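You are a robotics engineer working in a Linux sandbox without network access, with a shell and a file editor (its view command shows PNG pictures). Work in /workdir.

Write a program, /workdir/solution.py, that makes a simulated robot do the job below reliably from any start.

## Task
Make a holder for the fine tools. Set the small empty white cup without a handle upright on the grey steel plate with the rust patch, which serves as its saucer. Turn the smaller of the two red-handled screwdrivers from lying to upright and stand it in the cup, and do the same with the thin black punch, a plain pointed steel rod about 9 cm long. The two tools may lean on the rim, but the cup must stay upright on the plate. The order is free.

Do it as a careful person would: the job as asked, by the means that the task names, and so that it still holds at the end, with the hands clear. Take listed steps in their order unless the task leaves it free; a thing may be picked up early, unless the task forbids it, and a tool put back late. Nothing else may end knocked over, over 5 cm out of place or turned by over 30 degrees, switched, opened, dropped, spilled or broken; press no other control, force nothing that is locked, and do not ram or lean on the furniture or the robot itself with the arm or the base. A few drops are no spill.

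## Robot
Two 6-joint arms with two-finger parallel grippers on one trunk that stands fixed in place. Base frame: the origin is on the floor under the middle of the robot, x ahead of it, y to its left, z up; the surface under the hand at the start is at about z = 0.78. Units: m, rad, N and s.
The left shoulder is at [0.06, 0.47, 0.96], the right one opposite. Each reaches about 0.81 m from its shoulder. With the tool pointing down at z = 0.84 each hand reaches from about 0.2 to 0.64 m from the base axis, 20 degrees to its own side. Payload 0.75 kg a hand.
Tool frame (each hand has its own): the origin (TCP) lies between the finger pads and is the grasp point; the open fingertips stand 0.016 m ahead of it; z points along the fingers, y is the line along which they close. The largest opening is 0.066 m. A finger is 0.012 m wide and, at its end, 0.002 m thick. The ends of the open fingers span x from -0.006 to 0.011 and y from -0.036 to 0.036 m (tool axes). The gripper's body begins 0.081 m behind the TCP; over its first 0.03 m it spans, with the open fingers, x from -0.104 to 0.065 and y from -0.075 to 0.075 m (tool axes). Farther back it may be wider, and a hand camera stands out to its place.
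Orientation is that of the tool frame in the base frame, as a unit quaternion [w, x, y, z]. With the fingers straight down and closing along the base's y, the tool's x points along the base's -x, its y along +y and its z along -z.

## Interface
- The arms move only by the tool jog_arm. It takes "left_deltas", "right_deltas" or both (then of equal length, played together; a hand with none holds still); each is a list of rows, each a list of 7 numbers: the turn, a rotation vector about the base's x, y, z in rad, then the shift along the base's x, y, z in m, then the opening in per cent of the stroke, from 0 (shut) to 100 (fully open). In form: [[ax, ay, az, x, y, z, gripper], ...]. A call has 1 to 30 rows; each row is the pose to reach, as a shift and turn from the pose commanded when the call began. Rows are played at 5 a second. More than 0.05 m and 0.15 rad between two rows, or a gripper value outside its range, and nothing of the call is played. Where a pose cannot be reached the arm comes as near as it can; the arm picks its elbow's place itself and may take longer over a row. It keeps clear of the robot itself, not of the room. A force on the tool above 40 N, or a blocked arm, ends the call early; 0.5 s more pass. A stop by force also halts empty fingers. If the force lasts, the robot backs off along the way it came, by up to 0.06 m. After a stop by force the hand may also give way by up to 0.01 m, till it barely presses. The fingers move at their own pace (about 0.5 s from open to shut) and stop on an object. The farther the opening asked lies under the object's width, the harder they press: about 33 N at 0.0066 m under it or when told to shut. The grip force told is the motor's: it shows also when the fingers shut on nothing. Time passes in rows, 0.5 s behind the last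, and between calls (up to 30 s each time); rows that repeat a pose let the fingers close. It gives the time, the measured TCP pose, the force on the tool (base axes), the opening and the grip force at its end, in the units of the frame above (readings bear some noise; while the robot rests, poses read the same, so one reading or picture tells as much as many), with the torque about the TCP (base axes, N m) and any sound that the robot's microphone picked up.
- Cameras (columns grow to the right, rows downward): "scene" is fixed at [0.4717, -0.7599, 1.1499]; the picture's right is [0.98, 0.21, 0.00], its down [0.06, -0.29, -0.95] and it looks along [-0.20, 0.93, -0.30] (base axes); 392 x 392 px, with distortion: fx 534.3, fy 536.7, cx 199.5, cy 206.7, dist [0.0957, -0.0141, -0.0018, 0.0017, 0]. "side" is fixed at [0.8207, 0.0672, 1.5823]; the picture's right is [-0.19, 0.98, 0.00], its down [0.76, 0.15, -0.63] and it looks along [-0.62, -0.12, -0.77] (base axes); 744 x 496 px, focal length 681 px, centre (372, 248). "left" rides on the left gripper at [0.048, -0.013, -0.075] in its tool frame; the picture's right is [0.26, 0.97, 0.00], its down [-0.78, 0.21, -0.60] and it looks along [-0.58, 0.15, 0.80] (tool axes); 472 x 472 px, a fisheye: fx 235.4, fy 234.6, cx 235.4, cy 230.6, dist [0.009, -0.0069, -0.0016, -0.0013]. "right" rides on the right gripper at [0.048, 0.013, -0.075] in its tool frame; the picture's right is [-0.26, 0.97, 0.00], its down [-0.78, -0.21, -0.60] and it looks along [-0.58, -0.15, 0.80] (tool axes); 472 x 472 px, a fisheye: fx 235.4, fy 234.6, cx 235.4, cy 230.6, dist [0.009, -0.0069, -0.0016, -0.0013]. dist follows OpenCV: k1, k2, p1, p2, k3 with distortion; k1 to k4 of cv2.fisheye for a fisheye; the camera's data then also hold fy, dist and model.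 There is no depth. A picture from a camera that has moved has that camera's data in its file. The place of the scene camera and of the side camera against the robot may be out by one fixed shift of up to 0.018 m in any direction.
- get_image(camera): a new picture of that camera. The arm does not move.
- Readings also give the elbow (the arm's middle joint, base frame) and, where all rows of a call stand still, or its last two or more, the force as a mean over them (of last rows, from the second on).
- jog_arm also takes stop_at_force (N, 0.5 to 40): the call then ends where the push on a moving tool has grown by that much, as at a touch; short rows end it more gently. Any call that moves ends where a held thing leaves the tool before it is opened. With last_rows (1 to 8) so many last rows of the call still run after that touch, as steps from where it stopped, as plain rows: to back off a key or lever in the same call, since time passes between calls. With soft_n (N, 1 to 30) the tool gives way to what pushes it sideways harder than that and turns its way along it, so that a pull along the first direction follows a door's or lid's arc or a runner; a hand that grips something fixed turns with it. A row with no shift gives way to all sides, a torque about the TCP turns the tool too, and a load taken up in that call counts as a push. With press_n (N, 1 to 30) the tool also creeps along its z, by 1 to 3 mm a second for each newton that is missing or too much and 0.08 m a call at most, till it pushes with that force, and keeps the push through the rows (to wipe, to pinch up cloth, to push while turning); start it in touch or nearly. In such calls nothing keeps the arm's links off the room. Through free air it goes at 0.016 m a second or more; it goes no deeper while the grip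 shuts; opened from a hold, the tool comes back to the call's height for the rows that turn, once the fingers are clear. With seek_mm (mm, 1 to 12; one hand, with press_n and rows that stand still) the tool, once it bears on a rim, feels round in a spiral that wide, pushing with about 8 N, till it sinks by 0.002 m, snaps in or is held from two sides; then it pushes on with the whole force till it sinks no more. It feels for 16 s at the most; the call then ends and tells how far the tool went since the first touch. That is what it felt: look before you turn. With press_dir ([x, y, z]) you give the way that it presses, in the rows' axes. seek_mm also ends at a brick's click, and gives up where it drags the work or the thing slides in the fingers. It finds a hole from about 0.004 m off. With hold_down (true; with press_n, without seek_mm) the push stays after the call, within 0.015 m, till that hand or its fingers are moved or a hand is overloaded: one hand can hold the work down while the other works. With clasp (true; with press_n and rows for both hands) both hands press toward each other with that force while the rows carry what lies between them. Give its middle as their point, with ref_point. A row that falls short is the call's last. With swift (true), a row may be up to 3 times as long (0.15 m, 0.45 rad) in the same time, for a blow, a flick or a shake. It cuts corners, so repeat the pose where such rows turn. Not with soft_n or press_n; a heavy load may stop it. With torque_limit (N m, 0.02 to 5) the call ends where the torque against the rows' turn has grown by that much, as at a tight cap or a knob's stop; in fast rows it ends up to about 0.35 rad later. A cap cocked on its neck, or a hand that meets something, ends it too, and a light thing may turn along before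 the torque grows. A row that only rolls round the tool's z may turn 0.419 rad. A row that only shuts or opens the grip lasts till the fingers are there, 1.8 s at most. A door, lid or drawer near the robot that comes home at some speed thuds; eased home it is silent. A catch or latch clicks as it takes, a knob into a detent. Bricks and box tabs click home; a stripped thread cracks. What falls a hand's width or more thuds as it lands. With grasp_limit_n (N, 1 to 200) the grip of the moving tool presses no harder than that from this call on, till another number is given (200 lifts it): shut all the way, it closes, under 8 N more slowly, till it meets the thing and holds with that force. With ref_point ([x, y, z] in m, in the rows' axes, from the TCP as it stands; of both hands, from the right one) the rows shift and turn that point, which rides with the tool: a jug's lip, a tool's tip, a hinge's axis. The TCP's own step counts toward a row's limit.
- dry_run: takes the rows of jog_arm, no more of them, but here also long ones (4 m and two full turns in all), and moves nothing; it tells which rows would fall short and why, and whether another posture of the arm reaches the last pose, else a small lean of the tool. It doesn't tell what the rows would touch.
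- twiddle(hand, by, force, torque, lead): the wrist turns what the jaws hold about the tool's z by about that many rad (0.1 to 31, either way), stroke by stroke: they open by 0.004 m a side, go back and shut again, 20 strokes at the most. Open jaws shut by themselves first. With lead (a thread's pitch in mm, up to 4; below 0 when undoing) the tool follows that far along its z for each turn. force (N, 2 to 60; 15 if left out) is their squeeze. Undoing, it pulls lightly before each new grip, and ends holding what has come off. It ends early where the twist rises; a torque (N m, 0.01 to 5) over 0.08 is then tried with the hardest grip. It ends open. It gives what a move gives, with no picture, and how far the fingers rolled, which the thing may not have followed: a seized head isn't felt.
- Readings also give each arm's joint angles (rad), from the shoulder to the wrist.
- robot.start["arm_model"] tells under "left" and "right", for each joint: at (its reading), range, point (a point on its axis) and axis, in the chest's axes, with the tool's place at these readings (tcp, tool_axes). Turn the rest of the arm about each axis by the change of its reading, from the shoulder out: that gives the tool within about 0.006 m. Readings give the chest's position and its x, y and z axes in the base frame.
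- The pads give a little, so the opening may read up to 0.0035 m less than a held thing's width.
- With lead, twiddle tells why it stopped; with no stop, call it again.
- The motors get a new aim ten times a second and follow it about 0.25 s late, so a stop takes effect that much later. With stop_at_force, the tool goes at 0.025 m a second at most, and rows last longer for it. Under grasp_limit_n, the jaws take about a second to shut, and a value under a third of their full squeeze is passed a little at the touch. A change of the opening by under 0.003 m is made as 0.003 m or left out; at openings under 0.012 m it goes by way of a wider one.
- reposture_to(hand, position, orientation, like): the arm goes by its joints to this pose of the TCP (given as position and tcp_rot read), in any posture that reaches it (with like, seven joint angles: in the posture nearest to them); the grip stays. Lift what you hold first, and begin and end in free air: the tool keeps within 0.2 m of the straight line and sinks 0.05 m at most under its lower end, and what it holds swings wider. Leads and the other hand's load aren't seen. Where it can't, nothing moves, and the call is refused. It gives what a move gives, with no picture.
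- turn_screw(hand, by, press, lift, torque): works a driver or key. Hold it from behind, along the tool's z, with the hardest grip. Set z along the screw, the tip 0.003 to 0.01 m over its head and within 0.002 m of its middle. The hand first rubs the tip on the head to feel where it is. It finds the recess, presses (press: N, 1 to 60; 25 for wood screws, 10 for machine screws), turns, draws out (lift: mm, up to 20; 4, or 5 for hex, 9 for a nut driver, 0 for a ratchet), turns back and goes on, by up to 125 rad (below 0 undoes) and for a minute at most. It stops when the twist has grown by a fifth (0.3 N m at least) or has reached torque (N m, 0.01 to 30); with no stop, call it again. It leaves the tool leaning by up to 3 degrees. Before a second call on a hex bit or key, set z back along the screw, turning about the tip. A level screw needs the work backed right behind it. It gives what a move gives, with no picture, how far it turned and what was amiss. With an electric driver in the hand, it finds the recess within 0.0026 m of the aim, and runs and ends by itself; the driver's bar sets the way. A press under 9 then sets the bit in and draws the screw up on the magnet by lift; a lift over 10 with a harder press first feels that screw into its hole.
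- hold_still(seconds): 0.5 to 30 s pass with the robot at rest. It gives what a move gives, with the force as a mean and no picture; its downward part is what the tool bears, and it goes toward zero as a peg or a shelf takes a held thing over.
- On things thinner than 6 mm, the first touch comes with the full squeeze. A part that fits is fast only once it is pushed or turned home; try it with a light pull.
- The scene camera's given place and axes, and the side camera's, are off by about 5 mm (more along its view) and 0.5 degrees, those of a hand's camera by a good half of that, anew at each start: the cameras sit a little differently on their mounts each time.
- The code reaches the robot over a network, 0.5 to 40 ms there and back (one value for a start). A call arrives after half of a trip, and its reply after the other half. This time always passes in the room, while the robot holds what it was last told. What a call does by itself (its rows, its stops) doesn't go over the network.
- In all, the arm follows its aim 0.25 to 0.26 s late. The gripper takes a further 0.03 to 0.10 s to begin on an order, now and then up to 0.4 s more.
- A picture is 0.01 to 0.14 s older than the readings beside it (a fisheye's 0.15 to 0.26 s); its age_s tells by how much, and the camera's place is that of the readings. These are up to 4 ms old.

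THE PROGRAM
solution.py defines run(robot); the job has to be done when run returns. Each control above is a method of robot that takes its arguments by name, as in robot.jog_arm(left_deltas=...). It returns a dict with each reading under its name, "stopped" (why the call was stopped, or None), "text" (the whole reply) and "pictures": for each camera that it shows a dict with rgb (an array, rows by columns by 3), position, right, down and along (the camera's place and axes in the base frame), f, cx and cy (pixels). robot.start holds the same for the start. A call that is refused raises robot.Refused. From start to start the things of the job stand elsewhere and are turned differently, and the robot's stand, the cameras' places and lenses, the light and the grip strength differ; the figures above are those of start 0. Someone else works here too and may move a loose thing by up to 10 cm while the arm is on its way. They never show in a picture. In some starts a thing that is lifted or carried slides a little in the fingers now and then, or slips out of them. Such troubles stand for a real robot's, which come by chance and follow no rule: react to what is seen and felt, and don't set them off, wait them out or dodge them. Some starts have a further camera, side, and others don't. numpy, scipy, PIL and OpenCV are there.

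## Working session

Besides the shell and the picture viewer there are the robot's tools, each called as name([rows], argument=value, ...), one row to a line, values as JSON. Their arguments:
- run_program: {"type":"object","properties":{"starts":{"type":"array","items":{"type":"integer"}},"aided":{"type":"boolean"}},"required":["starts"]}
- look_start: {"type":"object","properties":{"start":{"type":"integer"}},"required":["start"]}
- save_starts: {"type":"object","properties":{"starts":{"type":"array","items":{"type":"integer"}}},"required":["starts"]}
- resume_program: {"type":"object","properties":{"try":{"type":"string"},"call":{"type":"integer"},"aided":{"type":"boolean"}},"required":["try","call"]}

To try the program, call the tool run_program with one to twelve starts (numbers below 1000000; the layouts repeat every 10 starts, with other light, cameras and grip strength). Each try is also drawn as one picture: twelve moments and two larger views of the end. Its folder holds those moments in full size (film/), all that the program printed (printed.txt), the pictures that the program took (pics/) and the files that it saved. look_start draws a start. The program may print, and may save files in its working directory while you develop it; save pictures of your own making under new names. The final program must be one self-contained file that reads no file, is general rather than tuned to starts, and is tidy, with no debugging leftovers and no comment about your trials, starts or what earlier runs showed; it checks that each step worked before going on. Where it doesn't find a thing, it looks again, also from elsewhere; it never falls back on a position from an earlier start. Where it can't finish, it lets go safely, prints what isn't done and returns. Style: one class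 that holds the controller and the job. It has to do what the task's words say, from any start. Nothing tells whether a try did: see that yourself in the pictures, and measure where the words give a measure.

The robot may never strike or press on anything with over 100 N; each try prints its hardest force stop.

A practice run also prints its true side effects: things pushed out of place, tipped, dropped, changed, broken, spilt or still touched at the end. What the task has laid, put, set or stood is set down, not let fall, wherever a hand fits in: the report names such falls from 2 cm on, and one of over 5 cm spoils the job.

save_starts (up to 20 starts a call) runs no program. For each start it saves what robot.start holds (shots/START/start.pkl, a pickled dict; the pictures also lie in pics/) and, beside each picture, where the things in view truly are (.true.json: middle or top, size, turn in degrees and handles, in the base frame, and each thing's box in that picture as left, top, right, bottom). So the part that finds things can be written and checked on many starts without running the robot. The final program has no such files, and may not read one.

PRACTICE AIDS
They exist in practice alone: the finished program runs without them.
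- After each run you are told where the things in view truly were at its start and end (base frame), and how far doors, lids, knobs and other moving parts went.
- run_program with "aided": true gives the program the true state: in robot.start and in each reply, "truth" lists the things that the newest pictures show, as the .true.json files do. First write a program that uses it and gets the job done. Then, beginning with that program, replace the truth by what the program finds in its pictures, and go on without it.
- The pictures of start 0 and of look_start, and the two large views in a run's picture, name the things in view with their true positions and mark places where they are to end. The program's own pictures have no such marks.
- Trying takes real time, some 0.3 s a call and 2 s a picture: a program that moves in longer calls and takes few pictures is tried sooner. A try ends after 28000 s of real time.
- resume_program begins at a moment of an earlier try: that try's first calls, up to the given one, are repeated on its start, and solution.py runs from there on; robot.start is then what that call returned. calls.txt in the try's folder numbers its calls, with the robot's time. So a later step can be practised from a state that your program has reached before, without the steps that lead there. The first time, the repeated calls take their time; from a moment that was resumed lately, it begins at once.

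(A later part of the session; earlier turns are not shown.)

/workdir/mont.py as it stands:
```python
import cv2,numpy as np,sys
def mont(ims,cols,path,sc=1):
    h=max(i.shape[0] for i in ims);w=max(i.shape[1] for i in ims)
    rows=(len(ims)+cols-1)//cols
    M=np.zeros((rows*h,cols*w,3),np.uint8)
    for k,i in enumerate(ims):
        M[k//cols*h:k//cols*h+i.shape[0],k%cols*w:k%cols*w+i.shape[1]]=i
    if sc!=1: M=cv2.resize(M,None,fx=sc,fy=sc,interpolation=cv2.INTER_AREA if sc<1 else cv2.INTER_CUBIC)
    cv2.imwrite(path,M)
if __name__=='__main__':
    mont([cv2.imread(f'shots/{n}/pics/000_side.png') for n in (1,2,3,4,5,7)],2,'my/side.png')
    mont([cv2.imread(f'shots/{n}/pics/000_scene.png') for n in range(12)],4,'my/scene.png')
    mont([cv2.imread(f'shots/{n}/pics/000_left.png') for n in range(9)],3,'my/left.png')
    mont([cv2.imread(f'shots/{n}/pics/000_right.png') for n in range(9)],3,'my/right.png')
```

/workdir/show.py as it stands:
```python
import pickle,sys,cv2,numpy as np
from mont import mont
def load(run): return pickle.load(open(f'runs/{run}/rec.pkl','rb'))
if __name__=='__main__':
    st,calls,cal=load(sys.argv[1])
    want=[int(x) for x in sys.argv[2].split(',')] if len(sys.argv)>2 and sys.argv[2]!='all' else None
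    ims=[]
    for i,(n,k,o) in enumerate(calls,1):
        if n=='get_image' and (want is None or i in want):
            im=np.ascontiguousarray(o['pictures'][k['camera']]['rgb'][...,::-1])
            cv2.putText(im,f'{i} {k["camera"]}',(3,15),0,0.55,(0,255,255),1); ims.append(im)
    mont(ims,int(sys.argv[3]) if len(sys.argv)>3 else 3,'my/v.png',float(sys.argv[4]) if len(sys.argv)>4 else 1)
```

```bash
cd /workdir; cat src/a_geom.py; cat src/z_dev.py
```

```text
"""Sets the white cup on the rusty plate and stands the punch and the small screwdriver in it.

The arms' readings are off by constant joint offsets.  These are fitted from how the texture of
the bench mat shifts between pictures of the hand cameras, so that all things can be measured,
and all moves planned, in the true base frame.
"""
from itertools import combinations, product
from types import SimpleNamespace

import cv2
import numpy as np
from scipy.ndimage import minimum_filter, uniform_filter
from scipy.optimize import least_squares
from scipy.spatial import KDTree
from scipy.spatial.transform import Rotation

# The robot.  Joints: waist, shoulder, elbow, forearm roll, wrist pitch, wrist roll.
HANDS = ("left", "right")
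SIDE = {"left": 1, "right": -1}
OTHER = {"left": "right", "right": "left"}
SHOULDER = {hand: np.array([0.06, 0.47 * SIDE[hand], 0.96]) for hand in HANDS}
UPPER_ARM, UPPER_ARM_BEND, FOREARM, HAND_LENGTH = 0.30585, 0.19595, 0.3, 0.1997
JOINT_LOW = np.array([-3.0, -1.7, 0.7, -2.95, 0.25, -2.95])  # clear of stops and singularities
JOINT_HIGH = np.array([3.0, 1.15, 2.8, 2.95, 2.1, 2.95])
JOINT_FRICTION = np.array([3.5, 11.5, 7.5, 3.5, 4.0, 4.0]) / 1000  # half the dead band, rad
JOINT_SAG = np.array([0.0, -0.018, -0.008, 0.0, 0.0, 0.0])  # command minus reading at rest
STROKE = 0.066
FINGERTIP = 0.016
PINCH = np.array([0.0, 0.0, 0.012])  # where the fingertips hold a tool
FINGER_SECTIONS = ((0.016, -0.006, 0.007, 0.003),  # z, least x, most x, thickness
                   (-0.045, -0.020, 0.027, 0.024),
                   (-0.070, -0.022, 0.026, 0.030))
HAND_BOXES = (((-0.022, 0.022), (-0.075, 0.075), (-0.100, -0.072)),  # rail
              ((-0.104, -0.050), (-0.028, 0.028), (-0.125, -0.090)),  # housing
              ((0.035, 0.065), (-0.025, 0.025), (-0.098, -0.070)),  # camera
              ((-0.035, 0.035), (-0.030, 0.030), (-0.230, -0.100)))  # wrist
STAND_FRONT, STAND_TOP = 0.17, 0.833

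# The bench and the things of the job.
BENCH_Z = 0.78
BENCH_AREA = (0.19, 0.70, -0.60, 0.48)  # least and most x, least and most y
MAT_COLOUR = (0.375, 0.222)  # the logs of green over red and of green over blue
CUP_RADIUS, CUP_BORE, CUP_HEIGHT, CUP_FLOOR = 0.027, 0.0245, 0.070, 0.004
PLATE_SIZE, PLATE_HEIGHT = np.array([0.110, 0.080]), 0.008
# Lengths run from the butt: body is the part of the tool's own colour, profile gives radii.
# light is the log of the body's brightness over the mat's; leans are those of a grasping hand.
TOOLS = {
    "punch": SimpleNamespace(
        length=0.086, radius=0.0035, body=0.086, balance=0.038, light=0.0, light_range=0.4,
        profile=((0.0, 0.062, 0.084), (0.0035, 0.0035, 0.0014)),
        grip_in=0.008, leans=(10, 0, 18, -10, -20)),
    "screwdriver": SimpleNamespace(
        length=0.088, radius=0.006, body=0.060, balance=0.038, light=0.1, light_range=0.8,
        profile=((0.0, 0.0595, 0.0605), (0.0055, 0.0055, 0.0015)),
        grip_in=0.009, leans=(20, 10, 0, -10, -20))}
UP = np.array([0.0, 0.0, 1.0])


# ---------------------------------------------------------------------------------- geometry

def rot_y(angle):
    c, s = np.cos(angle), np.sin(angle)
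    return np.array([[c, 0, s], [0, 1, 0], [-s, 0, c]])


def rot_z(angle):
    c, s = np.cos(angle), np.sin(angle)
    return np.array([[c, -s, 0], [s, c, 0], [0, 0, 1]])


def turn(rotvec):
    return cv2.Rodrigues(np.array(rotvec, float))[0]


def turn_between(start, end):
    return Rotation.from_matrix(end @ start.T).as_rotvec()


def unit(vector):
    return vector / np.linalg.norm(vector, axis=-1, keepdims=True)


def aligning(start, end):
    """The least rotation that turns one direction into another."""
    axis = np.cross(unit(start), unit(end))
    return turn(unit(axis + 1e-12) * np.arctan2(np.linalg.norm(axis), unit(start) @ unit(end)))


def level(angle):
    """The horizontal unit vector of that bearing."""
    return np.stack([np.cos(angle), np.sin(angle), np.zeros_like(angle, float)], -1)


def bearing(vector):
    return np.arctan2(vector[1], vector[0])


def gap(a, b):
    """Horizontal distance."""
    return np.linalg.norm((np.asarray(a) - b)[..., :2], axis=-1)


def at_height(point, z):
    return np.array([point[0], point[1], z])


def segment_distance(points, a, b):
    share = np.clip((points - a) @ (b - a) / ((b - a) @ (b - a)), 0, 1)
    return np.linalg.norm(points - a - share[..., None] * (b - a), axis=-1)


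def hand_axes(heading, tilt):
    """Tool axes with the fingers swung from straight down toward heading, the camera behind."""
    return rot_z(heading) @ rot_y(-tilt) @ np.diag([-1.0, 1.0, -1.0])


def elbow_at(hand, q):
    return SHOULDER[hand] + rot_z(q[0]) @ rot_y(q[1] + UPPER_ARM_BEND)[:, 2] * UPPER_ARM


def forward(hand, q):
    """Position and axes of the TCP at these joint angles."""
    forearm = rot_z(q[0]) @ rot_y(q[1] + q[2])
    axes = forearm @ rot_z(q[3]) @ rot_y(q[4]) @ rot_z(q[5])
    return elbow_at(hand, q) + forearm[:, 2] * FOREARM + axes[:, 2] * HAND_LENGTH, axes


def inverse(hand, position, axes):
    """Joint angles for a TCP pose, elbow up and wrist pitched down; None beyond reach."""
    wrist = position - axes[:, 2] * HAND_LENGTH - SHOULDER[hand]
    cosine = (wrist @ wrist - UPPER_ARM ** 2 - FOREARM ** 2) / (2 * UPPER_ARM * FOREARM)
    if abs(cosine) > 1:
        return None
    bend = np.arccos(cosine)
    pitch = (np.arctan2(np.hypot(*wrist[:2]), wrist[2])
             - np.arctan2(FOREARM * np.sin(bend), UPPER_ARM + FOREARM * cosine))
    rest = (rot_z(bearing(wrist)) @ rot_y(pitch + bend)).T @ axes
    return np.array([bearing(wrist), pitch - UPPER_ARM_BEND, bend + UPPER_ARM_BEND,
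                     bearing(rest[:, 2]), np.arccos(np.clip(rest[2, 2], -1, 1)),
                     np.arctan2(rest[2, 1], -rest[2, 0])])


def inverse_position(hand, position, q):
    """The first three joints of q changed so that the TCP comes to position; None if it can't."""
    q = q.copy()
    for _ in range(12):
        here = forward(hand, q)[0]
        if np.linalg.norm(position - here) < 2e-4:
            return q
        jacobian = np.array([forward(hand, q + step)[0] - here for step in 1e-4 * np.eye(6)[:3]])
        q[:3] += np.clip(np.linalg.lstsq(jacobian.T / 1e-4, position - here, 1e-3)[0], -0.3, 0.3)
    return None


def friction(hand, q, way):
    """How far commands have to lead joints that move that way.  Lifting a far hand takes more."""
    reach = min(gap(forward(hand, q)[0], SHOULDER[hand]), 0.55)
    return way * JOINT_FRICTION + np.eye(6)[1] * (way[1] - 1) * 0.042 * (reach - 0.27)


def read_joints(reading, hand):
    q, mirror = reading[hand + "_joint angles"], -SIDE[hand]
    return np.array([mirror * q[0], q[1], q[3], mirror * q[4], q[5], mirror * q[6]])


def corrected(hand, q, offsets, position, axes):
    """Where a frame on the hand truly is that the motors' angles q put at position and axes."""
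    (read_at, read_axes), (true_at, true_axes) = forward(hand, q), forward(hand, q + offsets)
    error = true_axes @ read_axes.T
    return true_at + error @ (position - read_at), error @ axes


def finger_points(opening, side):
    """Points that outline one finger, in the tool frame."""
    corners = np.array([(x, side * (opening / 2 + y), z) for z, low, high, thick in FINGER_SECTIONS
                        for x in (low, high) for y in (0, thick)])
    between = [corners[:-4] * (1 - share) + corners[4:] * share for share in (0.2, 0.45, 0.7)]
    return np.concatenate([corners] + between)


def hand_parts(opening):
    """For each convex part of the hand, points that outline it in the tool frame."""
    boxes = [np.array(list(product(*[np.linspace(low, high, 2 + int((high - low) / 0.05))
                                     for low, high in box]))) for box in HAND_BOXES]
    return [finger_points(opening, 1), finger_points(opening, -1)] + boxes


def hand_points(opening):
    return np.concatenate(hand_parts(opening))


# ----------------------------------------------------------------------------------- cameras

def to_pixels(view, points):
    """Projects points of the base frame through the fisheye of a hand camera."""
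    local = (points - view.position) @ view.axes
    radius = np.hypot(local[..., 0], local[..., 1]) + 1e-12
    angle = np.minimum(np.arctan2(radius, local[..., 2]), 1.45)
    bent = angle * np.polyval(np.r_[view.dist[::-1], 1], angle * angle)
    return local[..., :2] * (bent / radius)[..., None] * view.focal + view.centre


def to_rays(view, pixels):
    """Directions, in the base frame, in which the camera sees these pixels."""
    flat = (pixels - view.centre) / view.focal
    bent = np.linalg.norm(flat, axis=-1, keepdims=True) + 1e-12
    angle = bent
    for _ in range(4):
        angle = bent / np.polyval(np.r_[view.dist[::-1], 1], angle * angle)
    return np.concatenate([flat / bent * np.sin(angle), np.cos(angle)], -1) @ view.axes.T


def hit_level(origin, rays, z):
    return origin + rays * ((z - origin[..., 2]) / np.minimum(rays[..., 2], -1e-3))[..., None]


def read_pixels(image, pixels):
    """The values of an image at these places; zero outside it."""
    flat = pixels.reshape(-1, 2).astype(np.float32)
    grid = np.resize(flat, (len(flat) // 1024 + 1, 1024, 2))
    values = cv2.remap(image, grid, None, cv2.INTER_LINEAR).reshape(-1, *image.shape[2:])
    return values[:len(flat)].reshape(pixels.shape[:-1] + image.shape[2:])


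def sample(view, image, points):
    """The values of an image of that view where it shows the points."""
    return read_pixels(image, to_pixels(view, points))


def bench_grid(cell, z, area=BENCH_AREA):
    x, y = np.meshgrid(np.arange(*area[:2], cell), np.arange(*area[2:], cell), indexing="ij")
    return np.stack([x, y, np.full_like(x, z)], -1)


def footprint(view, points):
    """How much of a level surface at these points one pixel covers, in m."""
    offset = points - view.position
    return (offset ** 2).sum(-1) / np.maximum(-offset[..., 2], 1e-3) / view.focal[0]


def blur(image, sigma):
    return cv2.GaussianBlur(image.astype(np.float32), (0, 0), sigma)


def masked_blur(image, mask, sigma):
    return blur(image * mask, sigma) / (blur(mask, sigma) + 1e-6)


def grown(mask, pixels):
    disc = cv2.getStructuringElement(cv2.MORPH_ELLIPSE, (2 * abs(pixels) + 1,) * 2)
    return (cv2.dilate if pixels > 0 else cv2.erode)(mask.astype(np.uint8), disc) > 0


def covered(view, solids, margin):
    """The pixels that convex solids, each given by points, hide in a view."""
    mask = np.zeros(view.light.shape, np.uint8)
    for points in solids:
        cv2.fillConvexPoly(mask, cv2.convexHull(to_pixels(view, points).astype(np.int32)), 1)
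    return grown(mask, margin)


def make_view(picture, hand, reading, cast=(0.0, 0.0)):
    """A picture of a hand camera, with its lens, its stated pose and its colour measures."""
    u, _, v = np.linalg.svd(np.array([picture[axis] for axis in ("right", "down", "along")]).T)
    view = SimpleNamespace(
        hand=hand, q=read_joints(reading, hand), opening=reading[hand + "_opening"],
        stated=(np.array(picture["position"], float), u @ v),
        focal=np.array([picture["f"], picture.get("fy", picture["f"])]),
        centre=np.array([picture["cx"], picture["cy"]]),
        dist=np.array(picture.get("dist", np.zeros(4)), float)[:4])
    view.position, view.axes = view.stated
    view.rgb = np.asarray(picture["rgb"])
    logs = np.log(blur(view.rgb, 0.7) + 4)
    view.light = logs.mean(2)
    view.green = logs[..., 1] - logs[..., 0] - cast[0]  # high on the mat, 0 on grey, low on red
    view.warm = logs[..., 1] - logs[..., 2] - cast[1]  # negative on blue, high on wood and brass

    rows, columns = np.indices(view.light.shape)
    inside = np.hypot(columns - view.centre[0], rows - view.centre[1]) < 1.03 * view.focal[0]
    tcp, axes = forward(hand, view.q)
    fingers = [tcp + finger_points(view.opening, side) @ axes.T for side in (1, -1)]
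    view.free = np.float32(inside & ~covered(view, fingers, 8) & (rows < 0.86 * len(rows)))
    view.mat = (inside & (blur(view.green, 1) > 0.22) & (blur(view.warm, 1) > 0.02)
                & (view.light > np.log(18))).astype(np.float32)
    view.light -= np.median(view.light[view.mat > 0]) if view.mat.mean() > 0.03 else np.log(60)
    return view


def colour_cast(view):
    """By how much a camera's two colour measures are off, judged by the mat."""
    if view.mat.mean() < 0.05:
        return 0.0, 0.0
    return [float(np.median(measure[view.mat > 0])) - usual
            for measure, usual in zip((view.green, view.warm), MAT_COLOUR)]


# ------------------------------------------------------------------------------- calibration

TEXTURE_CELL, TEXTURE_PATCH = 0.0015, 16
# Expected errors: per hand six joint offsets and the camera's turn and shift; the bench's height.
CALIBRATION_SPREAD = np.r_[2 * ([0.015, 0.01, 0.01, 0.05, 0.05, 0.06] + 3 * [0.004] + 3 * [0.002]),
                           0.003]


def hand_errors(calibration, hand):
    """Joint offsets, camera turn and camera shift of one hand."""
    start = 12 * HANDS.index(hand)
    return np.split(calibration[start:start + 12], [6, 9])


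def camera_pose(view, calibration):
    offsets, camera_turn, camera_shift = hand_errors(calibration, view.hand)
    position, axes = corrected(view.hand, view.q, offsets, *view.stated)
    return position + axes @ camera_shift - calibration[-1] * UP, axes @ turn(camera_turn)


def mat_texture(view, grid):
    """The mat's fine mottling as seen from above, and where it is known."""
    known = sample(view, grown(view.mat > 0, -3).astype(np.float32), grid) > 0.99
    known = (known & (footprint(view, grid) < 0.003)).astype(np.float32)
    shade = sample(view, view.light - 0.3 * view.green, grid)
    return (masked_blur(shade, known, 1.1) - masked_blur(shade, known, 6)) * known, known


def match_textures(first, second, grid, reach):
    """Pairs of bench points at which two textures show the same spot of the mat."""
    (texture, known), (other, other_known) = first, second
    half, search = TEXTURE_PATCH, int(reach / TEXTURE_CELL)
    padded = cv2.copyMakeBorder(other, *[search] * 4, cv2.BORDER_CONSTANT)
    cover = np.minimum(*[cv2.blur(mask, (2 * half + 1,) * 2) for mask in (known, other_known)])
    found = []
    for i, j in product(*[range(half, size - half, half) for size in known.shape]):
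        if cover[i, j] < 0.65:
            continue
        patch = texture[i - half:i + half + 1, j - half:j + half + 1]
        around = padded[i - half:i + half + 1 + 2 * search, j - half:j + half + 1 + 2 * search]
        score = cv2.matchTemplate(around, patch, cv2.TM_CCORR_NORMED)
        a, b = np.unravel_index(score.argmax(), score.shape)
        if score[a, b] > 0.5 and 0 < min(a, b) and max(a, b) < 2 * search:
            fine = [(low - high) / (2 * (low + high - 2 * top) - 1e-9)
                    for low, top, high in (score[a - 1:a + 2, b], score[a, b - 1:b + 2])]
            shift = (np.array([a, b]) + fine - search) * TEXTURE_CELL
            found.append((grid[i, j], grid[i, j] + np.r_[shift, 0]))
    if len(found) < 7:
        return None
    found = np.array(found)
    ends = [np.ascontiguousarray(found[:, k, :2] * 1000, np.float32) for k in (0, 1)]
    agree = cv2.estimateAffine2D(*ends, ransacReprojThreshold=1.5 + 40 * reach)[1].ravel() > 0
    return found[agree] if agree.sum() >= max(7, 0.4 * len(found)) else None


def tie_views(first, second, points):
    """Turns matched bench points into rays of the two cameras, which outlast a calibration."""
    views = (first, second)
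    spread = np.hypot(*[footprint(view, points[:, k]) for k, view in enumerate(views)])
    return SimpleNamespace(
        views=views, spread=0.0002 + 0.3 * spread, weight=min(1.0, np.sqrt(12 / len(points))),
        rays=[unit(points[:, k] - view.position) @ view.axes for k, view in enumerate(views)])


def fit_calibration(ties, calibration):
    """The errors of arms, cameras and bench height under which the tied rays meet on the bench."""
    views = {id(view): view for tie in ties for view in tie.views}

    def misses(errors):
        poses = {key: camera_pose(view, errors) for key, view in views.items()}
        out = []
        for tie in ties:
            hits = [hit_level(poses[id(view)][0], rays @ poses[id(view)][1].T, BENCH_Z)
                    for view, rays in zip(tie.views, tie.rays)]
            out.append((hits[0] - hits[1])[:, :2] / tie.spread[:, None])
        return np.concatenate(out)

    weights = np.concatenate([np.full(len(tie.spread), tie.weight) for tie in ties])
    for limit in (30.0, 4.0, 2.0):
        trust = weights / np.sqrt(1 + (misses(calibration) ** 2).sum(1) / limit ** 2)
        fit = least_squares(
            lambda x: np.r_[(misses(x) * trust[:, None]).ravel(), x / CALIBRATION_SPREAD],
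            calibration, x_scale=CALIBRATION_SPREAD, max_nfev=2)
        calibration = fit.x
    return calibration


# ======== development only
import pickle as _pk, traceback as _tb, time as _tm, builtins as _bi
_LOG=[]
def dbg(*a): _LOG.append(' '.join(str(np.round(x,4)) if isinstance(x,(np.ndarray,float)) else str(x) for x in a))
def print(*a):
    import sys
    if sys.exc_info()[0] not in (None,RuntimeError): dbg(_tb.format_exc()); _bi.print('BUG')
    dbg('>>>',*a); _bi.print(' '.join(map(str,a))[:80])
class _Rec:
    def __init__(s,r): s.r=r; s.start=r.start; s.Refused=r.Refused; s.calls=[]; s.truth={}; s.note(r.start)
    def note(s,o):
        for t in o.get('truth',[]): s.truth[t['name']]=t
    def __getattr__(s,n):
        f=getattr(s.r,n)
        def g(**k):
            o=f(**k); s.note(o); s.calls.append((n,k,o))
            x=[l for l in o['text'].split('\n') if not l.startswith(('left_','right_','chest','t:','stops so far')) and 'joints allow' not in l]
            if n!='get_image' and (x or o.get('stopped')): dbg('  !!',len(s.calls),n,x)
            return o
        return g
_JOB=[]
def _n(): return len(_JOB[0].robot.calls)
def _wrap(name,show=None):
    f=getattr(ToolHolderJob,name)
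    def g(self,*a,**k):
        r=f(self,*a,**k)
        dbg(len(self.robot.calls),name,*show(self,a,r))
        return r
    g.__name__=name
    setattr(ToolHolderJob,name,g)
def _wrapf(name):
    f=globals()[name]
    def g(*a,**k):
        r=f(*a,**k)
        dbg('     ',name,[x for x in a if isinstance(x,(str,float))],r and (round(float(r.quality),2),r.marks.round(4).tolist()))
        return r
    globals()[name]=g
for _f in('find_cup','find_held_cup','find_plate','find_lying_tool','find_held_tool','find_standing_tool'): _wrapf(_f)
def _err(s,a,r):
    p,R=s.pose(a[0]); return [a[0],a[1].round(3),'err',((p-a[1])*1000).round(1),np.degrees(turn_between(a[2],R)).round(1),'F',s.reading[a[0]+'_contact_force'],'t',s.reading['t']]
for _f in('move','travel','touch_down'): _wrap(_f,_err)
_NM={'cup':'soap cup','plate':'steel plate','punch':'centre punch','screwdriver':'small screwdriver'}
_wrap('grip',lambda s,a,r:[a,r,s.reading[a[0]+'_grip_force']])
_wrap('look',lambda s,a,r:[a,'ties',len(s.ties),'dz',round(s.calibration[-1]*1000,1),'op',s.reading[a[0]+'_opening']])
_wrap('approach',lambda s,a,r:[a[0],r.choice,float(r.cost)])
_wrap('update',lambda s,a,r:[a[0],float(r),'truth',s.robot.truth.get(_NM[a[0]],{}).get('centre')])
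def _held(s,a,r):
    h=s.held[a[0]]; t=s.robot.truth.get(_NM[h.name],{}).get('centre'); m=s.in_base(a[0],h.marks).mean(0)
    return [h.name,float(r),'mid',m,'truth',t,'d',t and (1000*(np.array(t)-m)).round(1)]
_wrap('update_held',_held)
_wrap('aim_at_cup',lambda s,a,r:[a,float(r.cost),'foot',s.in_base(a[0],s.held[a[0]].marks)[1]-s.things['cup'].marks[1]])
_wrap('regain',lambda s,a,r:[a,s.adrift,(s.joints(a[0])-s.aim[a[0]]).round(3)])
_wrap('hover',lambda s,a,r:[a,r.swivel,float(r.cost),'tilt',float(np.degrees(np.arccos(-r.axes[2,2])).round())])
_wrap('inspect',lambda s,a,r:[s.steps_left()])
_wrap('survey',lambda s,a,r:[len(s.ties),s.bench_front,np.degrees(s.offsets('left')).round(1),np.degrees(s.offsets('right')).round(1),{k:(v.marks.mean(0).round(3).tolist(),round(float(v.quality),2)) for k,v in s.things.items()}])
def run(robot):
    r=_Rec(robot); job=None; t0=_tm.process_time()
    try:
        job=ToolHolderJob(r); _JOB[:]=[job]; job.run()
    except Exception: dbg(_tb.format_exc()); _bi.print(_tb.format_exc()[-150:])
    dbg('cpu',_tm.process_time()-t0)
    open('dbg.txt','w').write('\n'.join(_LOG)+'\n')
    _pk.dump((robot.start,r.calls,job.calibration),open('rec.pkl','wb'))
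```

```bash
cd /workdir; cat src/b_see.py
```

```text
# -------------------------------------------------------------------------------- perception
# A thing is found by laying its model over a picture in many poses at once and scoring how well
# the picture bears each out.  Its marks are the cup's base and rim, the plate's middle, or a
# tool's butt and tip.

SEARCH_CELL = 0.003
NEARBY = 0.015  # the radius of a search that only confirms a known place
CUP_LEVELS = np.array([BENCH_Z, BENCH_Z + PLATE_HEIGHT])


def thing_at(marks, quality=0.0, **more):
    return SimpleNamespace(marks=np.array(marks), quality=quality, **more)


def tube(ends, radius):
    """Points round both ends of a cylinder."""
    first = unit(np.cross(ends[1] - ends[0], [0.36, 0.48, 0.8]))
    second = unit(np.cross(ends[1] - ends[0], first))
    ring = level(np.arange(0, 2 * np.pi, np.pi / 8))[:, :2] @ np.array([first, second])
    return np.concatenate([end + radius * ring for end in ends])


def solid(name, marks):
    return tube(marks, CUP_RADIUS if name == "cup" else TOOLS[name].radius)


def over_plate(plate, points, margin=0.0):
    return (np.abs((points - plate.marks[0]) @ plate.axes)[..., :2] < PLATE_SIZE / 2 - margin).all(-1)


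def layers(view, hidden, *images):
    """Stacks images with a last layer that tells what neither fingers nor hidden solids cover."""
    return np.dstack([*images, view.free * ~covered(view, hidden, 3)]).astype(np.float32)


def ramp(value, low, high):
    return np.clip((value - low) / (high - low), 0, 1)


def all_pairs(first, second):
    """Each row of first joined with each row, or number, of second."""
    return np.c_[np.repeat(first, len(second), 0),
                 second[np.tile(np.arange(len(second)), len(first))]]


def climb(score, pose, steps):
    """Improves a pose by trying all sums of the steps, which shrink when none helps."""
    moves = np.array(list(product((0, -1, 1), repeat=len(steps)))) @ steps
    for size, reach in ((1, 0.002), (0.5, 0.0014), (0.25, 0.0008), (0.1, 0.0008)):
        for _ in range(12):
            scores = score(pose + size * moves, reach)
            pose = pose + size * moves[scores.argmax()]
            if scores.argmax() == 0:
                break
    return scores.max(), pose


def best_fit(score, seeds, steps, tries=3):
    """Climbs from the best few seeds that lie apart; returns score and pose of the winner."""
    scores = np.concatenate([score(seeds[i:i + 2000], 0.002) for i in range(0, len(seeds), 2000)])
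    fits = []
    while len(fits) < tries and scores.max() > -np.inf:
        seed = seeds[scores.argmax()]
        fits.append(climb(score, seed, steps))
        scores[gap(seeds, seed) < 0.015] = -np.inf
    return max(fits, key=lambda fit: fit[0])


def search_places(view, z, known, radius):
    """A grid of places at height z, and which are well in view and within radius of known."""
    grid = bench_grid(SEARCH_CELL, z)
    wanted = (footprint(view, grid) < 0.003) & (sample(view, view.free, grid) > 0.5)
    if known is not None:
        wanted = (wanted | (radius == NEARBY)) & (gap(grid, known.marks.mean(0)) < radius)
    return grid, wanted


def colour_share(view, image, body):
    _, colour, free = np.moveaxis(sample(view, image, body), -1, 0)
    return ((colour * free).sum(-1) + 0.3) / (free.sum(-1) + 0.4)


def agreement(view, image, outline, reach, least_seen):
    """The share of each outline at which the image steps up, looking reach to both sides of it.

    An outline is its points, their outward directions, and points that show the thing's colour."""
    edge, normal, body = outline
    pixels = to_pixels(view, edge)
    across = to_pixels(view, edge + reach * normal) - pixels + 1e-6
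    across *= np.maximum(1, 1.2 / np.linalg.norm(across, axis=-1, keepdims=True))
    inner, outer = read_pixels(image, pixels - across), read_pixels(image, pixels + across)
    seen = inner[..., 2] * outer[..., 2]
    found = (seen * np.maximum(np.tanh(inner[..., 0] - outer[..., 0]), -0.3)).sum(-1)
    share = found / np.maximum(seen.sum(-1), least_seen * seen.shape[-1])
    return share * np.minimum(colour_share(view, image, body) / 0.75, 1)


def cup_outline(poses, camera):
    """A pose is the middle of the rim and the lean of the axis along x and y."""
    rim = poses[:, None, :3]
    axis = unit(np.concatenate([poses[:, None, 3:], np.ones((len(poses), 1, 1))], -1))
    toward = camera - rim - ((camera - rim) * axis).sum(-1, keepdims=True) * axis + 1e-9
    tangent = np.arccos(np.minimum(CUP_RADIUS / np.linalg.norm(toward, axis=-1), 1))
    far = tangent + (2 * np.pi - 2 * tangent) * np.linspace(0, 1, 18)
    lip = np.tile(np.arange(20) * np.pi / 10, (len(poses), 1))
    angle = np.c_[far, lip, tangent * np.repeat([1, -1], 7), tangent * np.linspace(-0.9, 0.9, 8)]
    radial = (np.cos(angle)[..., None] * unit(toward)
              + np.sin(angle)[..., None] * np.cross(axis, unit(toward)))
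    radius = np.repeat([CUP_RADIUS, CUP_BORE, CUP_RADIUS], [18, 20, 22])[:, None]
    depth = np.r_[np.zeros(38), np.tile(np.linspace(0.1, 0.9, 7), 2), np.full(8, 0.99)]
    edge = rim + radius * radial - (depth * (tangent > 0))[..., None] * CUP_HEIGHT * axis
    body = np.concatenate([rim + 0.0255 * radial[:, 18:38:3],
                           rim + CUP_RADIUS * radial[:, -6:-2] - 0.04 * axis], 1)
    return edge, np.where(radius == CUP_BORE, -radial, radial), body


def cup_image(view, hidden):
    white = (np.abs(view.green) < 0.17) & (np.abs(view.warm - 0.12) < 0.2) & (view.light > -0.1)
    return layers(view, hidden, view.light / 0.25 - np.clip(view.green, 0, 1) / 0.4, white)


def fit_cup(view, image, rims, least_seen, standing=True):
    """Fits the cup, with its height and lean left free, from the best of these places of its rim."""
    def score(poses, reach):
        value = agreement(view, image, cup_outline(poses, view.position), reach, least_seen)
        hovering = np.abs(poses[:, 2:3] - CUP_HEIGHT - CUP_LEVELS).min(1)
        return value - 0.45 * np.hypot(*poses[:, 3:].T) - 4 * standing * np.minimum(hovering, 0.01)

    rim = best_fit(score, all_pairs(rims, np.zeros((1, 2))), 0.002 * np.eye(5)[:2])[1][:3]
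    steps = np.diag([0.002, 0.002, 0, 0.04, 0.04])
    steps[2, :3] = 0.003 * unit(view.position - rim)
    leans = np.array(list(product(np.linspace(-0.3, 0.3, 9), repeat=2)))
    quality, pose = best_fit(score, all_pairs(rim[None], leans), steps)
    return thing_at([pose[:3] - CUP_HEIGHT * unit(np.r_[pose[3:], 1]), pose[:3]], quality)


def find_cup(view, known, radius, hidden):
    image = cup_image(view, hidden)
    rims = np.concatenate([grid[wanted] for grid, wanted in (
        search_places(view, floor + CUP_HEIGHT, known, radius) for floor in CUP_LEVELS)])
    if len(rims):
        rims = rims[colour_share(view, image, rims[:, None] + 0.0255 * level(np.arange(6))) > 0.6]
    return fit_cup(view, image, rims, 0.7) if len(rims) else None


def find_held_cup(view, rim):
    """The cup in the fingers, which may have slid from where its rim is thought."""
    shifts = np.array(list(product(*2 * [np.arange(-0.009, 0.01, 0.003)],
                                   np.arange(-0.021, 0.007, 0.003))))
    return fit_cup(view, cup_image(view, ()), rim + shifts, 0.6, standing=False)


def plate_outline(poses, camera):
    """A pose is x, y and yaw.  Sides that face the camera end at the bench, others at the top."""
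    centre = np.c_[poses[:, :2], np.full(len(poses), BENCH_Z + PLATE_HEIGHT)][:, None]
    axes = np.stack([level(poses[:, 2]), level(poses[:, 2] + np.pi / 2)], 1)
    outward = np.repeat([[1, 0], [-1, 0], [0, 1], [0, -1]], 9, axis=0)
    spots = outward + np.abs(outward[:, ::-1]) * np.tile(np.linspace(-0.88, 0.88, 9), 4)[:, None]
    edge, normal = centre + spots * PLATE_SIZE / 2 @ axes, outward @ axes
    edge[..., 2] -= PLATE_HEIGHT * (((camera - edge) * normal).sum(-1) > 0)
    return edge, normal, centre + spots[::2] * PLATE_SIZE * 0.42 @ axes


def find_plate(view, known, radius, hidden):
    """The plate: a grey rectangle round a patch of rust, or close to where it is known to be."""
    grey = (np.abs(view.green + 0.04) < 0.17) & (np.abs(view.warm - 0.14) < 0.14) & (view.light > 0)
    rust = (np.abs(view.green + 0.5) < 0.3) & (np.abs(view.warm - 0.3) < 0.15)
    image = layers(view, hidden, -np.clip(view.green, 0, 1) / 0.15, grey)
    grid, wanted = search_places(view, BENCH_Z + PLATE_HEIGHT, known, radius)
    if radius != NEARBY:
        wanted = grown(wanted & (sample(view, rust.astype(np.float32), grid) > 0.9), 10)
    if not wanted[::2, ::2].any():
        return None
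    seeds = all_pairs(grid[::2, ::2][wanted[::2, ::2]][:, :2], np.radians(np.arange(0, 180, 7.5)))
    seeds = seeds[colour_share(view, image, plate_outline(seeds, view.position)[2]) > 0.6]
    if not len(seeds):
        return None

    def score(poses, reach):
        return agreement(view, image, plate_outline(poses, view.position), 1.7 * reach,
                         0.5 if radius == NEARBY else 0.65)

    quality, (x, y, yaw) = best_fit(score, seeds, np.diag([0.003, 0.003, 0.05]))
    return thing_at([(x, y, BENCH_Z + PLATE_HEIGHT)], quality, axes=rot_z(yaw))


def tool_image(view, name, hidden):
    """Layers: three colour measures; the colour of the tool's body; that of any part of it."""
    grey = ramp(np.abs(view.green + 0.02), 0.24, 0.1) * ramp(np.abs(view.warm - 0.1), 0.3, 0.18)
    if name == "punch":
        anywhere = grey * ramp(view.light, 0.95, 0.65)
        body = anywhere * ramp(view.green, 0.16, 0.06)
    else:
        body = ramp(view.green, -0.15, -0.55) * ramp(view.warm + 0.3 * view.green, 0.2, 0.05)
        anywhere = np.maximum(body, grey * ramp(view.light, 0.1, 0.4))
    return layers(view, hidden, view.green / 0.15, view.warm / 0.15, view.light / 0.4,
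                  body, anywhere)


def standing_out(colours, flanks):
    """From 0 to 1: how far colours are from every blend of the two flanks beside them."""
    offset, span = colours - flanks[..., :1, :], flanks[..., 1:, :] - flanks[..., :1, :]
    share = np.clip((offset * span).sum(-1) / ((span * span).sum(-1) + 1e-6), 0, 1)
    return ramp(np.linalg.norm(offset - share[..., None] * span, axis=-1), 0.4, 1.3)


def likeness(view, image, name, butt, way, reach, least_seen, on_mat):
    """How well the picture matches the silhouette of a tool, for many butts and ways to the tip.

    A pixel counts as tool if it has the tool's colour and stands out from the flanks beside it.
    on_mat is the share of the tool that should have the mat beside it."""
    kind, coarse = TOOLS[name], reach > 0.0015
    along = np.arange(-0.007, kind.length + 0.008, 0.0066 if coarse else 0.002)[:, None]
    across = (kind.radius + 0.0045) * np.linspace(-1, 1, 5 if coarse else 13)
    middle = butt[:, None] + along * way[:, None]
    sight = middle - view.position
    side = unit(np.cross(way[:, None], sight))
    soft = 0.5 * reach + 0.7 * np.linalg.norm(sight, axis=-1)[..., None] / view.focal[0]
    seen = sample(view, image, middle[:, :, None] + across[:, None] * side[:, :, None])
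    flanks, spine = seen[:, :, [0, -1]], len(across) // 2
    found = seen[..., 4] * standing_out(seen[..., :3], flanks[..., :3])

    def band(offset, low, high):
        return (np.tanh((offset - low) / soft) - np.tanh((offset - high) / soft)) / 2

    def mean(values, low, high):
        weight = free * ((along > low) & (along < high)) + 1e-6
        return (weight * values).sum(1) / weight.sum(1)

    radius = np.interp(along, *kind.profile)
    shape = band(across, -radius, radius) * band(along, 0, kind.length)
    stress = np.where((along < 0.006) | (along > kind.length - 0.02), 2.0, 1.0)
    free = seen[..., 5].min(2, keepdims=True)
    telling = stress * free * (1 - 0.8 * (seen[..., 4] - found)[:, :, spine, None])
    shown, whole = (telling * shape ** 2).sum((1, 2)), (stress * shape ** 2).sum((1, 2))
    match = (shown - (telling * (found - shape) ** 2).sum((1, 2))) / np.maximum(shown, least_seen * whole)
    body = mean(seen[:, :, spine], 0.1 * kind.body, 0.9 * kind.body)
    point = mean(seen[:, :, spine, 4:5], kind.length - 0.024, kind.length - 0.006)[:, 0]
    return (match - ramp(body[:, 3], 0.7, 0.2) - 0.15 * ramp(point, 0.5, 0.1)
            - 0.4 * ramp(np.abs(0.4 * body[:, 2] - kind.light) - kind.light_range, 0, 0.3)
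            - 0.6 * ramp(mean(flanks[..., 3], 0, kind.body).max(1), 0.2, 0.7)
            - 0.6 * ramp(0.75 * on_mat - mean(flanks[..., 0] > 0.6, 0, kind.length).mean(1), 0, 0.5))


def resting(kind, poses, plate):
    """Butts and ways of a tool that lies at x, y and yaw: on the bench, the plate, or both."""
    way = level(poses[:, 2])
    butt = np.c_[poses[:, :2], np.full(len(poses), BENCH_Z + kind.radius)] - kind.body / 2 * way
    if plate is None:
        return butt, way, 1.0
    along = np.linspace(0, kind.length, 23)
    over = over_plate(plate, butt[:, None] + along[:, None] * way[:, None])
    rest = along[np.where(over, np.abs(along - kind.balance), np.inf).argmin(1)]
    flat = over[:, np.abs(along - kind.balance).argmin()]
    low_end = np.where(rest > kind.balance, 0, kind.length)
    slope = np.where(over.any(1) & ~flat, PLATE_HEIGHT / (rest - low_end + 1e-9), 0)
    butt[:, 2] += np.where(flat, PLATE_HEIGHT, -slope * low_end)
    return butt, unit(way + slope[:, None] * UP), 1 - over.mean(1)


def lying_seeds(view, image, name, known, radius, plate):
    """Poses in which a lying tool's body would cover a slender patch of its colour."""
    kind = TOOLS[name]
    grid, wanted = search_places(view, BENCH_Z + kind.radius, known, radius)
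    colour = sample(view, image, grid)[..., 3]
    slender = (colour > 0.5) & (cv2.blur(colour, (7, 7)) < 0.7)
    if plate is not None and name == "punch":
        slender |= over_plate(plate, grid, -0.006) & (sample(view, view.light, grid) < 0.25)
    seeds = all_pairs(grid[wanted & slender][:, :2], np.radians(np.arange(0, 360, 5)))
    if not len(seeds):
        return seeds
    butt, way, _ = resting(kind, seeds, None)
    along = kind.body * np.linspace(0.1, 0.9, 5)[:, None]
    body = sample(view, image, butt[:, None] + along * way[:, None])
    return seeds[(body[..., 3] * body[..., 5]).sum(1) > 0.55 * body[..., 5].sum(1) + 0.3]


def find_lying_tool(view, name, known, radius, hidden, plate):
    """A tool that lies flat.  Close to a known place it counts as unmoved where its ends are hid."""
    kind, image = TOOLS[name], tool_image(view, name, hidden)

    def score(poses, reach):
        butt, way, on_mat = resting(kind, poses, plate)
        if radius != NEARBY:
            return likeness(view, image, name, butt, way, reach, 0.95, on_mat)
        return (likeness(view, image, name, butt, way, reach, 0.7, on_mat)
                - 12 * np.abs(((butt - known.marks[0]) * way).sum(1)))

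    def refine(pose):
        along, across = level(pose[2]), level(pose[2] + np.pi / 2)
        return climb(score, pose, np.array([0.004 * along, 0.001 * across, 0.03 * UP]))

    if radius == NEARBY:
        way = unit(known.marks[1] - known.marks[0])
        shifts = np.arange(-0.008, 0.009, 0.002)[:, None] * np.cross(UP, way)
        seeds = all_pairs((known.marks[0] + kind.body / 2 * way + shifts)[:, :2],
                          bearing(way) + np.radians(np.arange(-12, 13, 3)))
        quality, pose = refine(seeds[score(seeds, 0.002).argmax()])
    else:
        seeds = lying_seeds(view, image, name, known, radius, plate)
        if not len(seeds):
            return None
        pose = best_fit(score, seeds, np.diag([0.002, 0.002, 0.04]))[1]
        quality, pose = max(refine(pose), refine(pose + np.pi * UP), key=lambda fit: fit[0])
    (butt,), (way,), _ = resting(kind, pose[None], plate)
    return thing_at([butt, butt + kind.length * way], quality)


def evidence(view, image, name, butt, way, start):
    """For many poses of a tool: by how many pixels its spine is borne out, and how many are seen.

    A wrong colour counts against a pose; the right one counts where it stands out from the
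    flanks.  So a background of the tool's own colour says nothing either way.  The punch, which
    mirrors the ceiling as it lies, looks black when it is upright."""
    kind = TOOLS[name]
    along = np.linspace(start, min(kind.body, kind.length - 0.01), 36)[:, None]
    spine = butt[:, None] + along * way[:, None]
    side = unit(np.cross(way[:, None], spine - view.position))
    across = np.interp(along, *kind.profile) * [-0.4, 0, 0.4, -1, 1] + [0, 0, 0, -0.003, 0.003]
    pixels = to_pixels(view, spine[:, :, None] + across[..., None] * side[:, :, None])
    core, flanks = np.split(read_pixels(image, pixels), [3], axis=2)
    if name == "punch":
        clear = ramp(flanks[..., 2].min(-1, keepdims=True) - core[..., 2], 0.2, 1.0)
        possible = np.maximum(clear, ramp(core[..., 2], -0.6, -1.6))
    else:
        possible = core[..., 3]
        clear = possible * standing_out(core[..., :3], flanks[..., :3])
    length = core[..., 5].min(-1) * np.linalg.norm(np.gradient(pixels[:, :, 1], axis=1), axis=-1)
    return (length * (clear + possible - 1).mean(-1)).sum(1), length.sum(1)


def cup_wall(view, cup):
    """The pixels in which the cup's wall hides its inside."""
    points = solid("cup", cup.marks)
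    return covered(view, [points], 2) & ~covered(view, [tube(cup.marks, CUP_BORE)[16:]], -1)


def find_held_tool(view, held, tcp, axes, cup):
    """A tool in the fingers, seen from the side: it may have slid and swung about the pinch.

    Its marks, as given and as returned, are in the tool frame.  The third number of a pose takes
    up the small error between the hands.  The cup is given if the tool reaches into it."""
    way, image = unit(held.marks[1] - held.marks[0]), tool_image(view, held.name, ())
    overhang = (PINCH - held.marks[0]) @ way
    if cup is not None:
        image[..., -1] *= ~cup_wall(view, cup)

    def butt_and_way(poses):
        swung = Rotation.from_rotvec(poses[:, 1:2] * [0, -1, 0]).apply(way)
        return held.marks[0] + overhang * way + (poses[:, :1] - overhang) * swung, swung

    def weigh(poses):
        butt, swung = butt_and_way(poses)
        butt = butt + poses[:, 2:] * np.cross(way, [0, 1, 0])
        return evidence(view, image, held.name, tcp + butt @ axes.T, swung @ axes.T,
                        overhang + 0.01)

    def score(poses, _):
        # Slide and swing mostly go the way of gravity.
        return weigh(poses)[0] - np.maximum(poses * (500, 4, 400), -poses * (2000, 12, 400)).sum(1)

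    swings = np.radians(np.arange(-10, 105, 2)) - np.arctan2(way[2], way[0])
    seeds = np.array(list(product((0, 0.005, 0.01), swings, np.arange(-0.006, 0.007, 0.002))))
    pose = climb(score, seeds[score(seeds, None).argmax()], np.diag([0.002, 0.03, 0.002]))[1]
    (butt,), (swung,) = butt_and_way(pose[None])
    (found,), (seen,) = weigh(pose[None])
    return thing_at([butt, butt + TOOLS[held.name].length * swung], found / max(seen, 15))


def find_standing_tool(sightings, name):
    """A tool that stands tip down on the floor of the cup; a sighting is a view and the cup in it."""
    kind, images = TOOLS[name], []
    for view, cup in sightings:
        images.append(tool_image(view, name, ()))
        images[-1][..., -1] *= ~cup_wall(view, cup)
        if name == "punch":
            images[-1][..., -1] *= ~grown(tool_image(view, "screwdriver", ())[..., 3] > 0.5, 2)

    def butt_and_way(poses, cup):
        foot = cup.marks[0] + np.c_[poses[:, :2], np.full(len(poses), CUP_FLOOR)]
        way = unit(foot - cup.marks[1] - np.c_[poses[:, 2:], np.zeros(len(poses))])
        return foot - kind.length * way, way

    def weigh(poses):
        return np.array([evidence(view, image, name, *butt_and_way(poses, cup), 0.0)
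                         for (view, cup), image in zip(sightings, images)])

    def score(poses, _):
        outside = (np.maximum(np.hypot(*poses[:, :2].T) - CUP_BORE, 0)
                   + np.maximum(np.hypot(*poses[:, 2:].T) + kind.radius - CUP_BORE, 0))
        return weigh(poses)[:, 0].sum(0) - 5000 * outside

    feet = np.array(list(product(np.arange(-0.021, 0.022, 0.0035), repeat=2)))
    leans = (CUP_BORE - kind.radius) * level(np.radians(np.arange(0, 360, 10)))[:, :2]
    seeds = np.r_[all_pairs(feet, leans), np.c_[feet, feet]]  # on the rim, or balanced upright
    pose = best_fit(score, seeds, 0.002 * np.eye(4), 2)[1]
    (butt,), (way,) = butt_and_way(pose[None], sightings[-1][1])
    found, seen = weigh(pose[None]).sum(0)[:, 0]
    return thing_at([butt, butt + kind.length * way], found / max(seen, 30 * len(sightings)))
```

```bash
cd /workdir; ls runs/011_start26; tail -5 runs/011_start26/printed.txt; tail -5 runs/011_start26/calls.txt | cut -c1-200; ls -la runs/011_start26 runs/011_start24| head -40; cat show2.py; cat har.py
```

```text
calls.txt
film
film.png
pics
printed.txt
solution.py
stand_tool: the punch did not stay in view
stand_tool: the punch did not stay in view
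stand_tool: the punch did not stay in view
stand_tool: the punch did not stay in view
stand_tool: the punch did not stay in view
442 959.3 s jog_arm
443 959.4 s get_image
444 966.8 s jog_arm
445 970.8 s jog_arm
446 970.8 s get_image
runs/011_start24:
total 133612
drwxr-xr-x  4 agent agent      4096 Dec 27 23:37 .
drwxr-xr-x 44 agent agent      4096 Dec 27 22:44 ..
-rw-r--r--  1 agent agent     11583 Jan  1  1970 calls.txt
-rw-r--r--  1 agent agent     88052 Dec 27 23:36 dbg.txt
drwxr-xr-x  2 agent agent      4096 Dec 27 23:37 film
-rw-r--r--  1 agent agent    855088 Jan  1  1970 film.png
drwxr-xr-x  2 agent agent     20480 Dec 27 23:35 pics
-rw-r--r--  1 agent agent       570 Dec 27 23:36 printed.txt
-rw-r--r--  1 agent agent 135724844 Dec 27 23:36 rec.pkl
-rw-r--r--  1 agent agent     91609 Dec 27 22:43 solution.py

runs/011_start26:
total 1132
drwxr-xr-x  4 agent agent    4096 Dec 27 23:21 .
drwxr-xr-x 44 agent agent    4096 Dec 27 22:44 ..
-rw-r--r--  1 agent agent    9077 Jan  1  1970 calls.txt
drwxr-xr-x  2 agent agent    4096 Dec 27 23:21 film
-rw-r--r--  1 agent agent 1021193 Jan  1  1970 film.png
drwxr-xr-x  2 agent agent   12288 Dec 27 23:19 pics
-rw-r--r--  1 agent agent     387 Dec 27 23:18 printed.txt
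-rw-r--r--  1 agent agent   91609 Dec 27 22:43 solution.py
import sys,cv2,numpy as np
from show import load
from mont import mont
# usage: show2.py cols scale run:ids run:ids ...
ims=[]
for a in sys.argv[3:]:
    run,ids=a.split(':'); st,calls,cal=load(run)
    for i in map(int,ids.split(',')):
        n,k,o=calls[i-1]
        im=np.ascontiguousarray(o['pictures'][k['camera']]['rgb'][...,::-1])
        cv2.putText(im,f'{run[-7:]} {i} {k["camera"]}',(3,465),0,0.6,(0,255,255),1); ims.append(im)
mont(ims,int(sys.argv[1]),'my/v.png',float(sys.argv[2]))
import pickle,numpy as np,cv2,glob,time,os
from core import *
from mont import mont
np.set_printoptions(precision=4,suppress=True,linewidth=200)
NAMES={'cup':'soap cup','plate':'steel plate','punch':'centre punch','screwdriver':'small screwdriver'}
def views(run,only=None):
    st,calls,cal=pickle.load(open(f'runs/{run}/rec.pkl','rb'))
    rd=st; out=[]; tr={t['name']:t for t in st.get('truth',[])}
    cast={h:colour_cast(make_view(st['pictures'][h],h,st)) for h in HANDS}
    for i,(n,k,o) in enumerate(calls,1):
        for t in o.get('truth',[]): tr[t['name']]=t
        if n=='jog_arm': rd=o
        if n!='get_image' or k['camera'] not in HANDS or (only and i not in only): continue
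        v=make_view(o['pictures'][k['camera']],k['camera'],rd,cast[k['camera']])
        v.position,v.axes=camera_pose(v,cal); v.call=i; v.run=run
        v.truth={a:tr[b] for a,b in NAMES.items() if b in tr}; v.shown={a for a,b in NAMES.items() if b in [t['name'] for t in o.get('truth',[])]}
        p,R=corrected(v.hand,v.q,hand_errors(cal,v.hand)[0],*forward(v.hand,v.q)); v.tcp=p-cal[-1]*UP; v.tool=R
        out.append(v)
    return out
def draw(v,pts,col=(0,255,255),im=None,sc=1):
    if im is None:
        im=np.ascontiguousarray(v.rgb[...,::-1])
        if sc!=1: im=cv2.resize(im,None,fx=sc,fy=sc,interpolation=cv2.INTER_CUBIC)
    for u in to_pixels(v,np.reshape(pts,(-1,3))): cv2.circle(im,tuple(np.round((u+0.5)*sc-0.5).astype(int)),0 if sc==1 else 1,col,-1)
    return im

def front(run):
    return float([l for l in open(f'runs/{run}/dbg.txt') if ' survey ' in l][0].split()[3])+0.003
```

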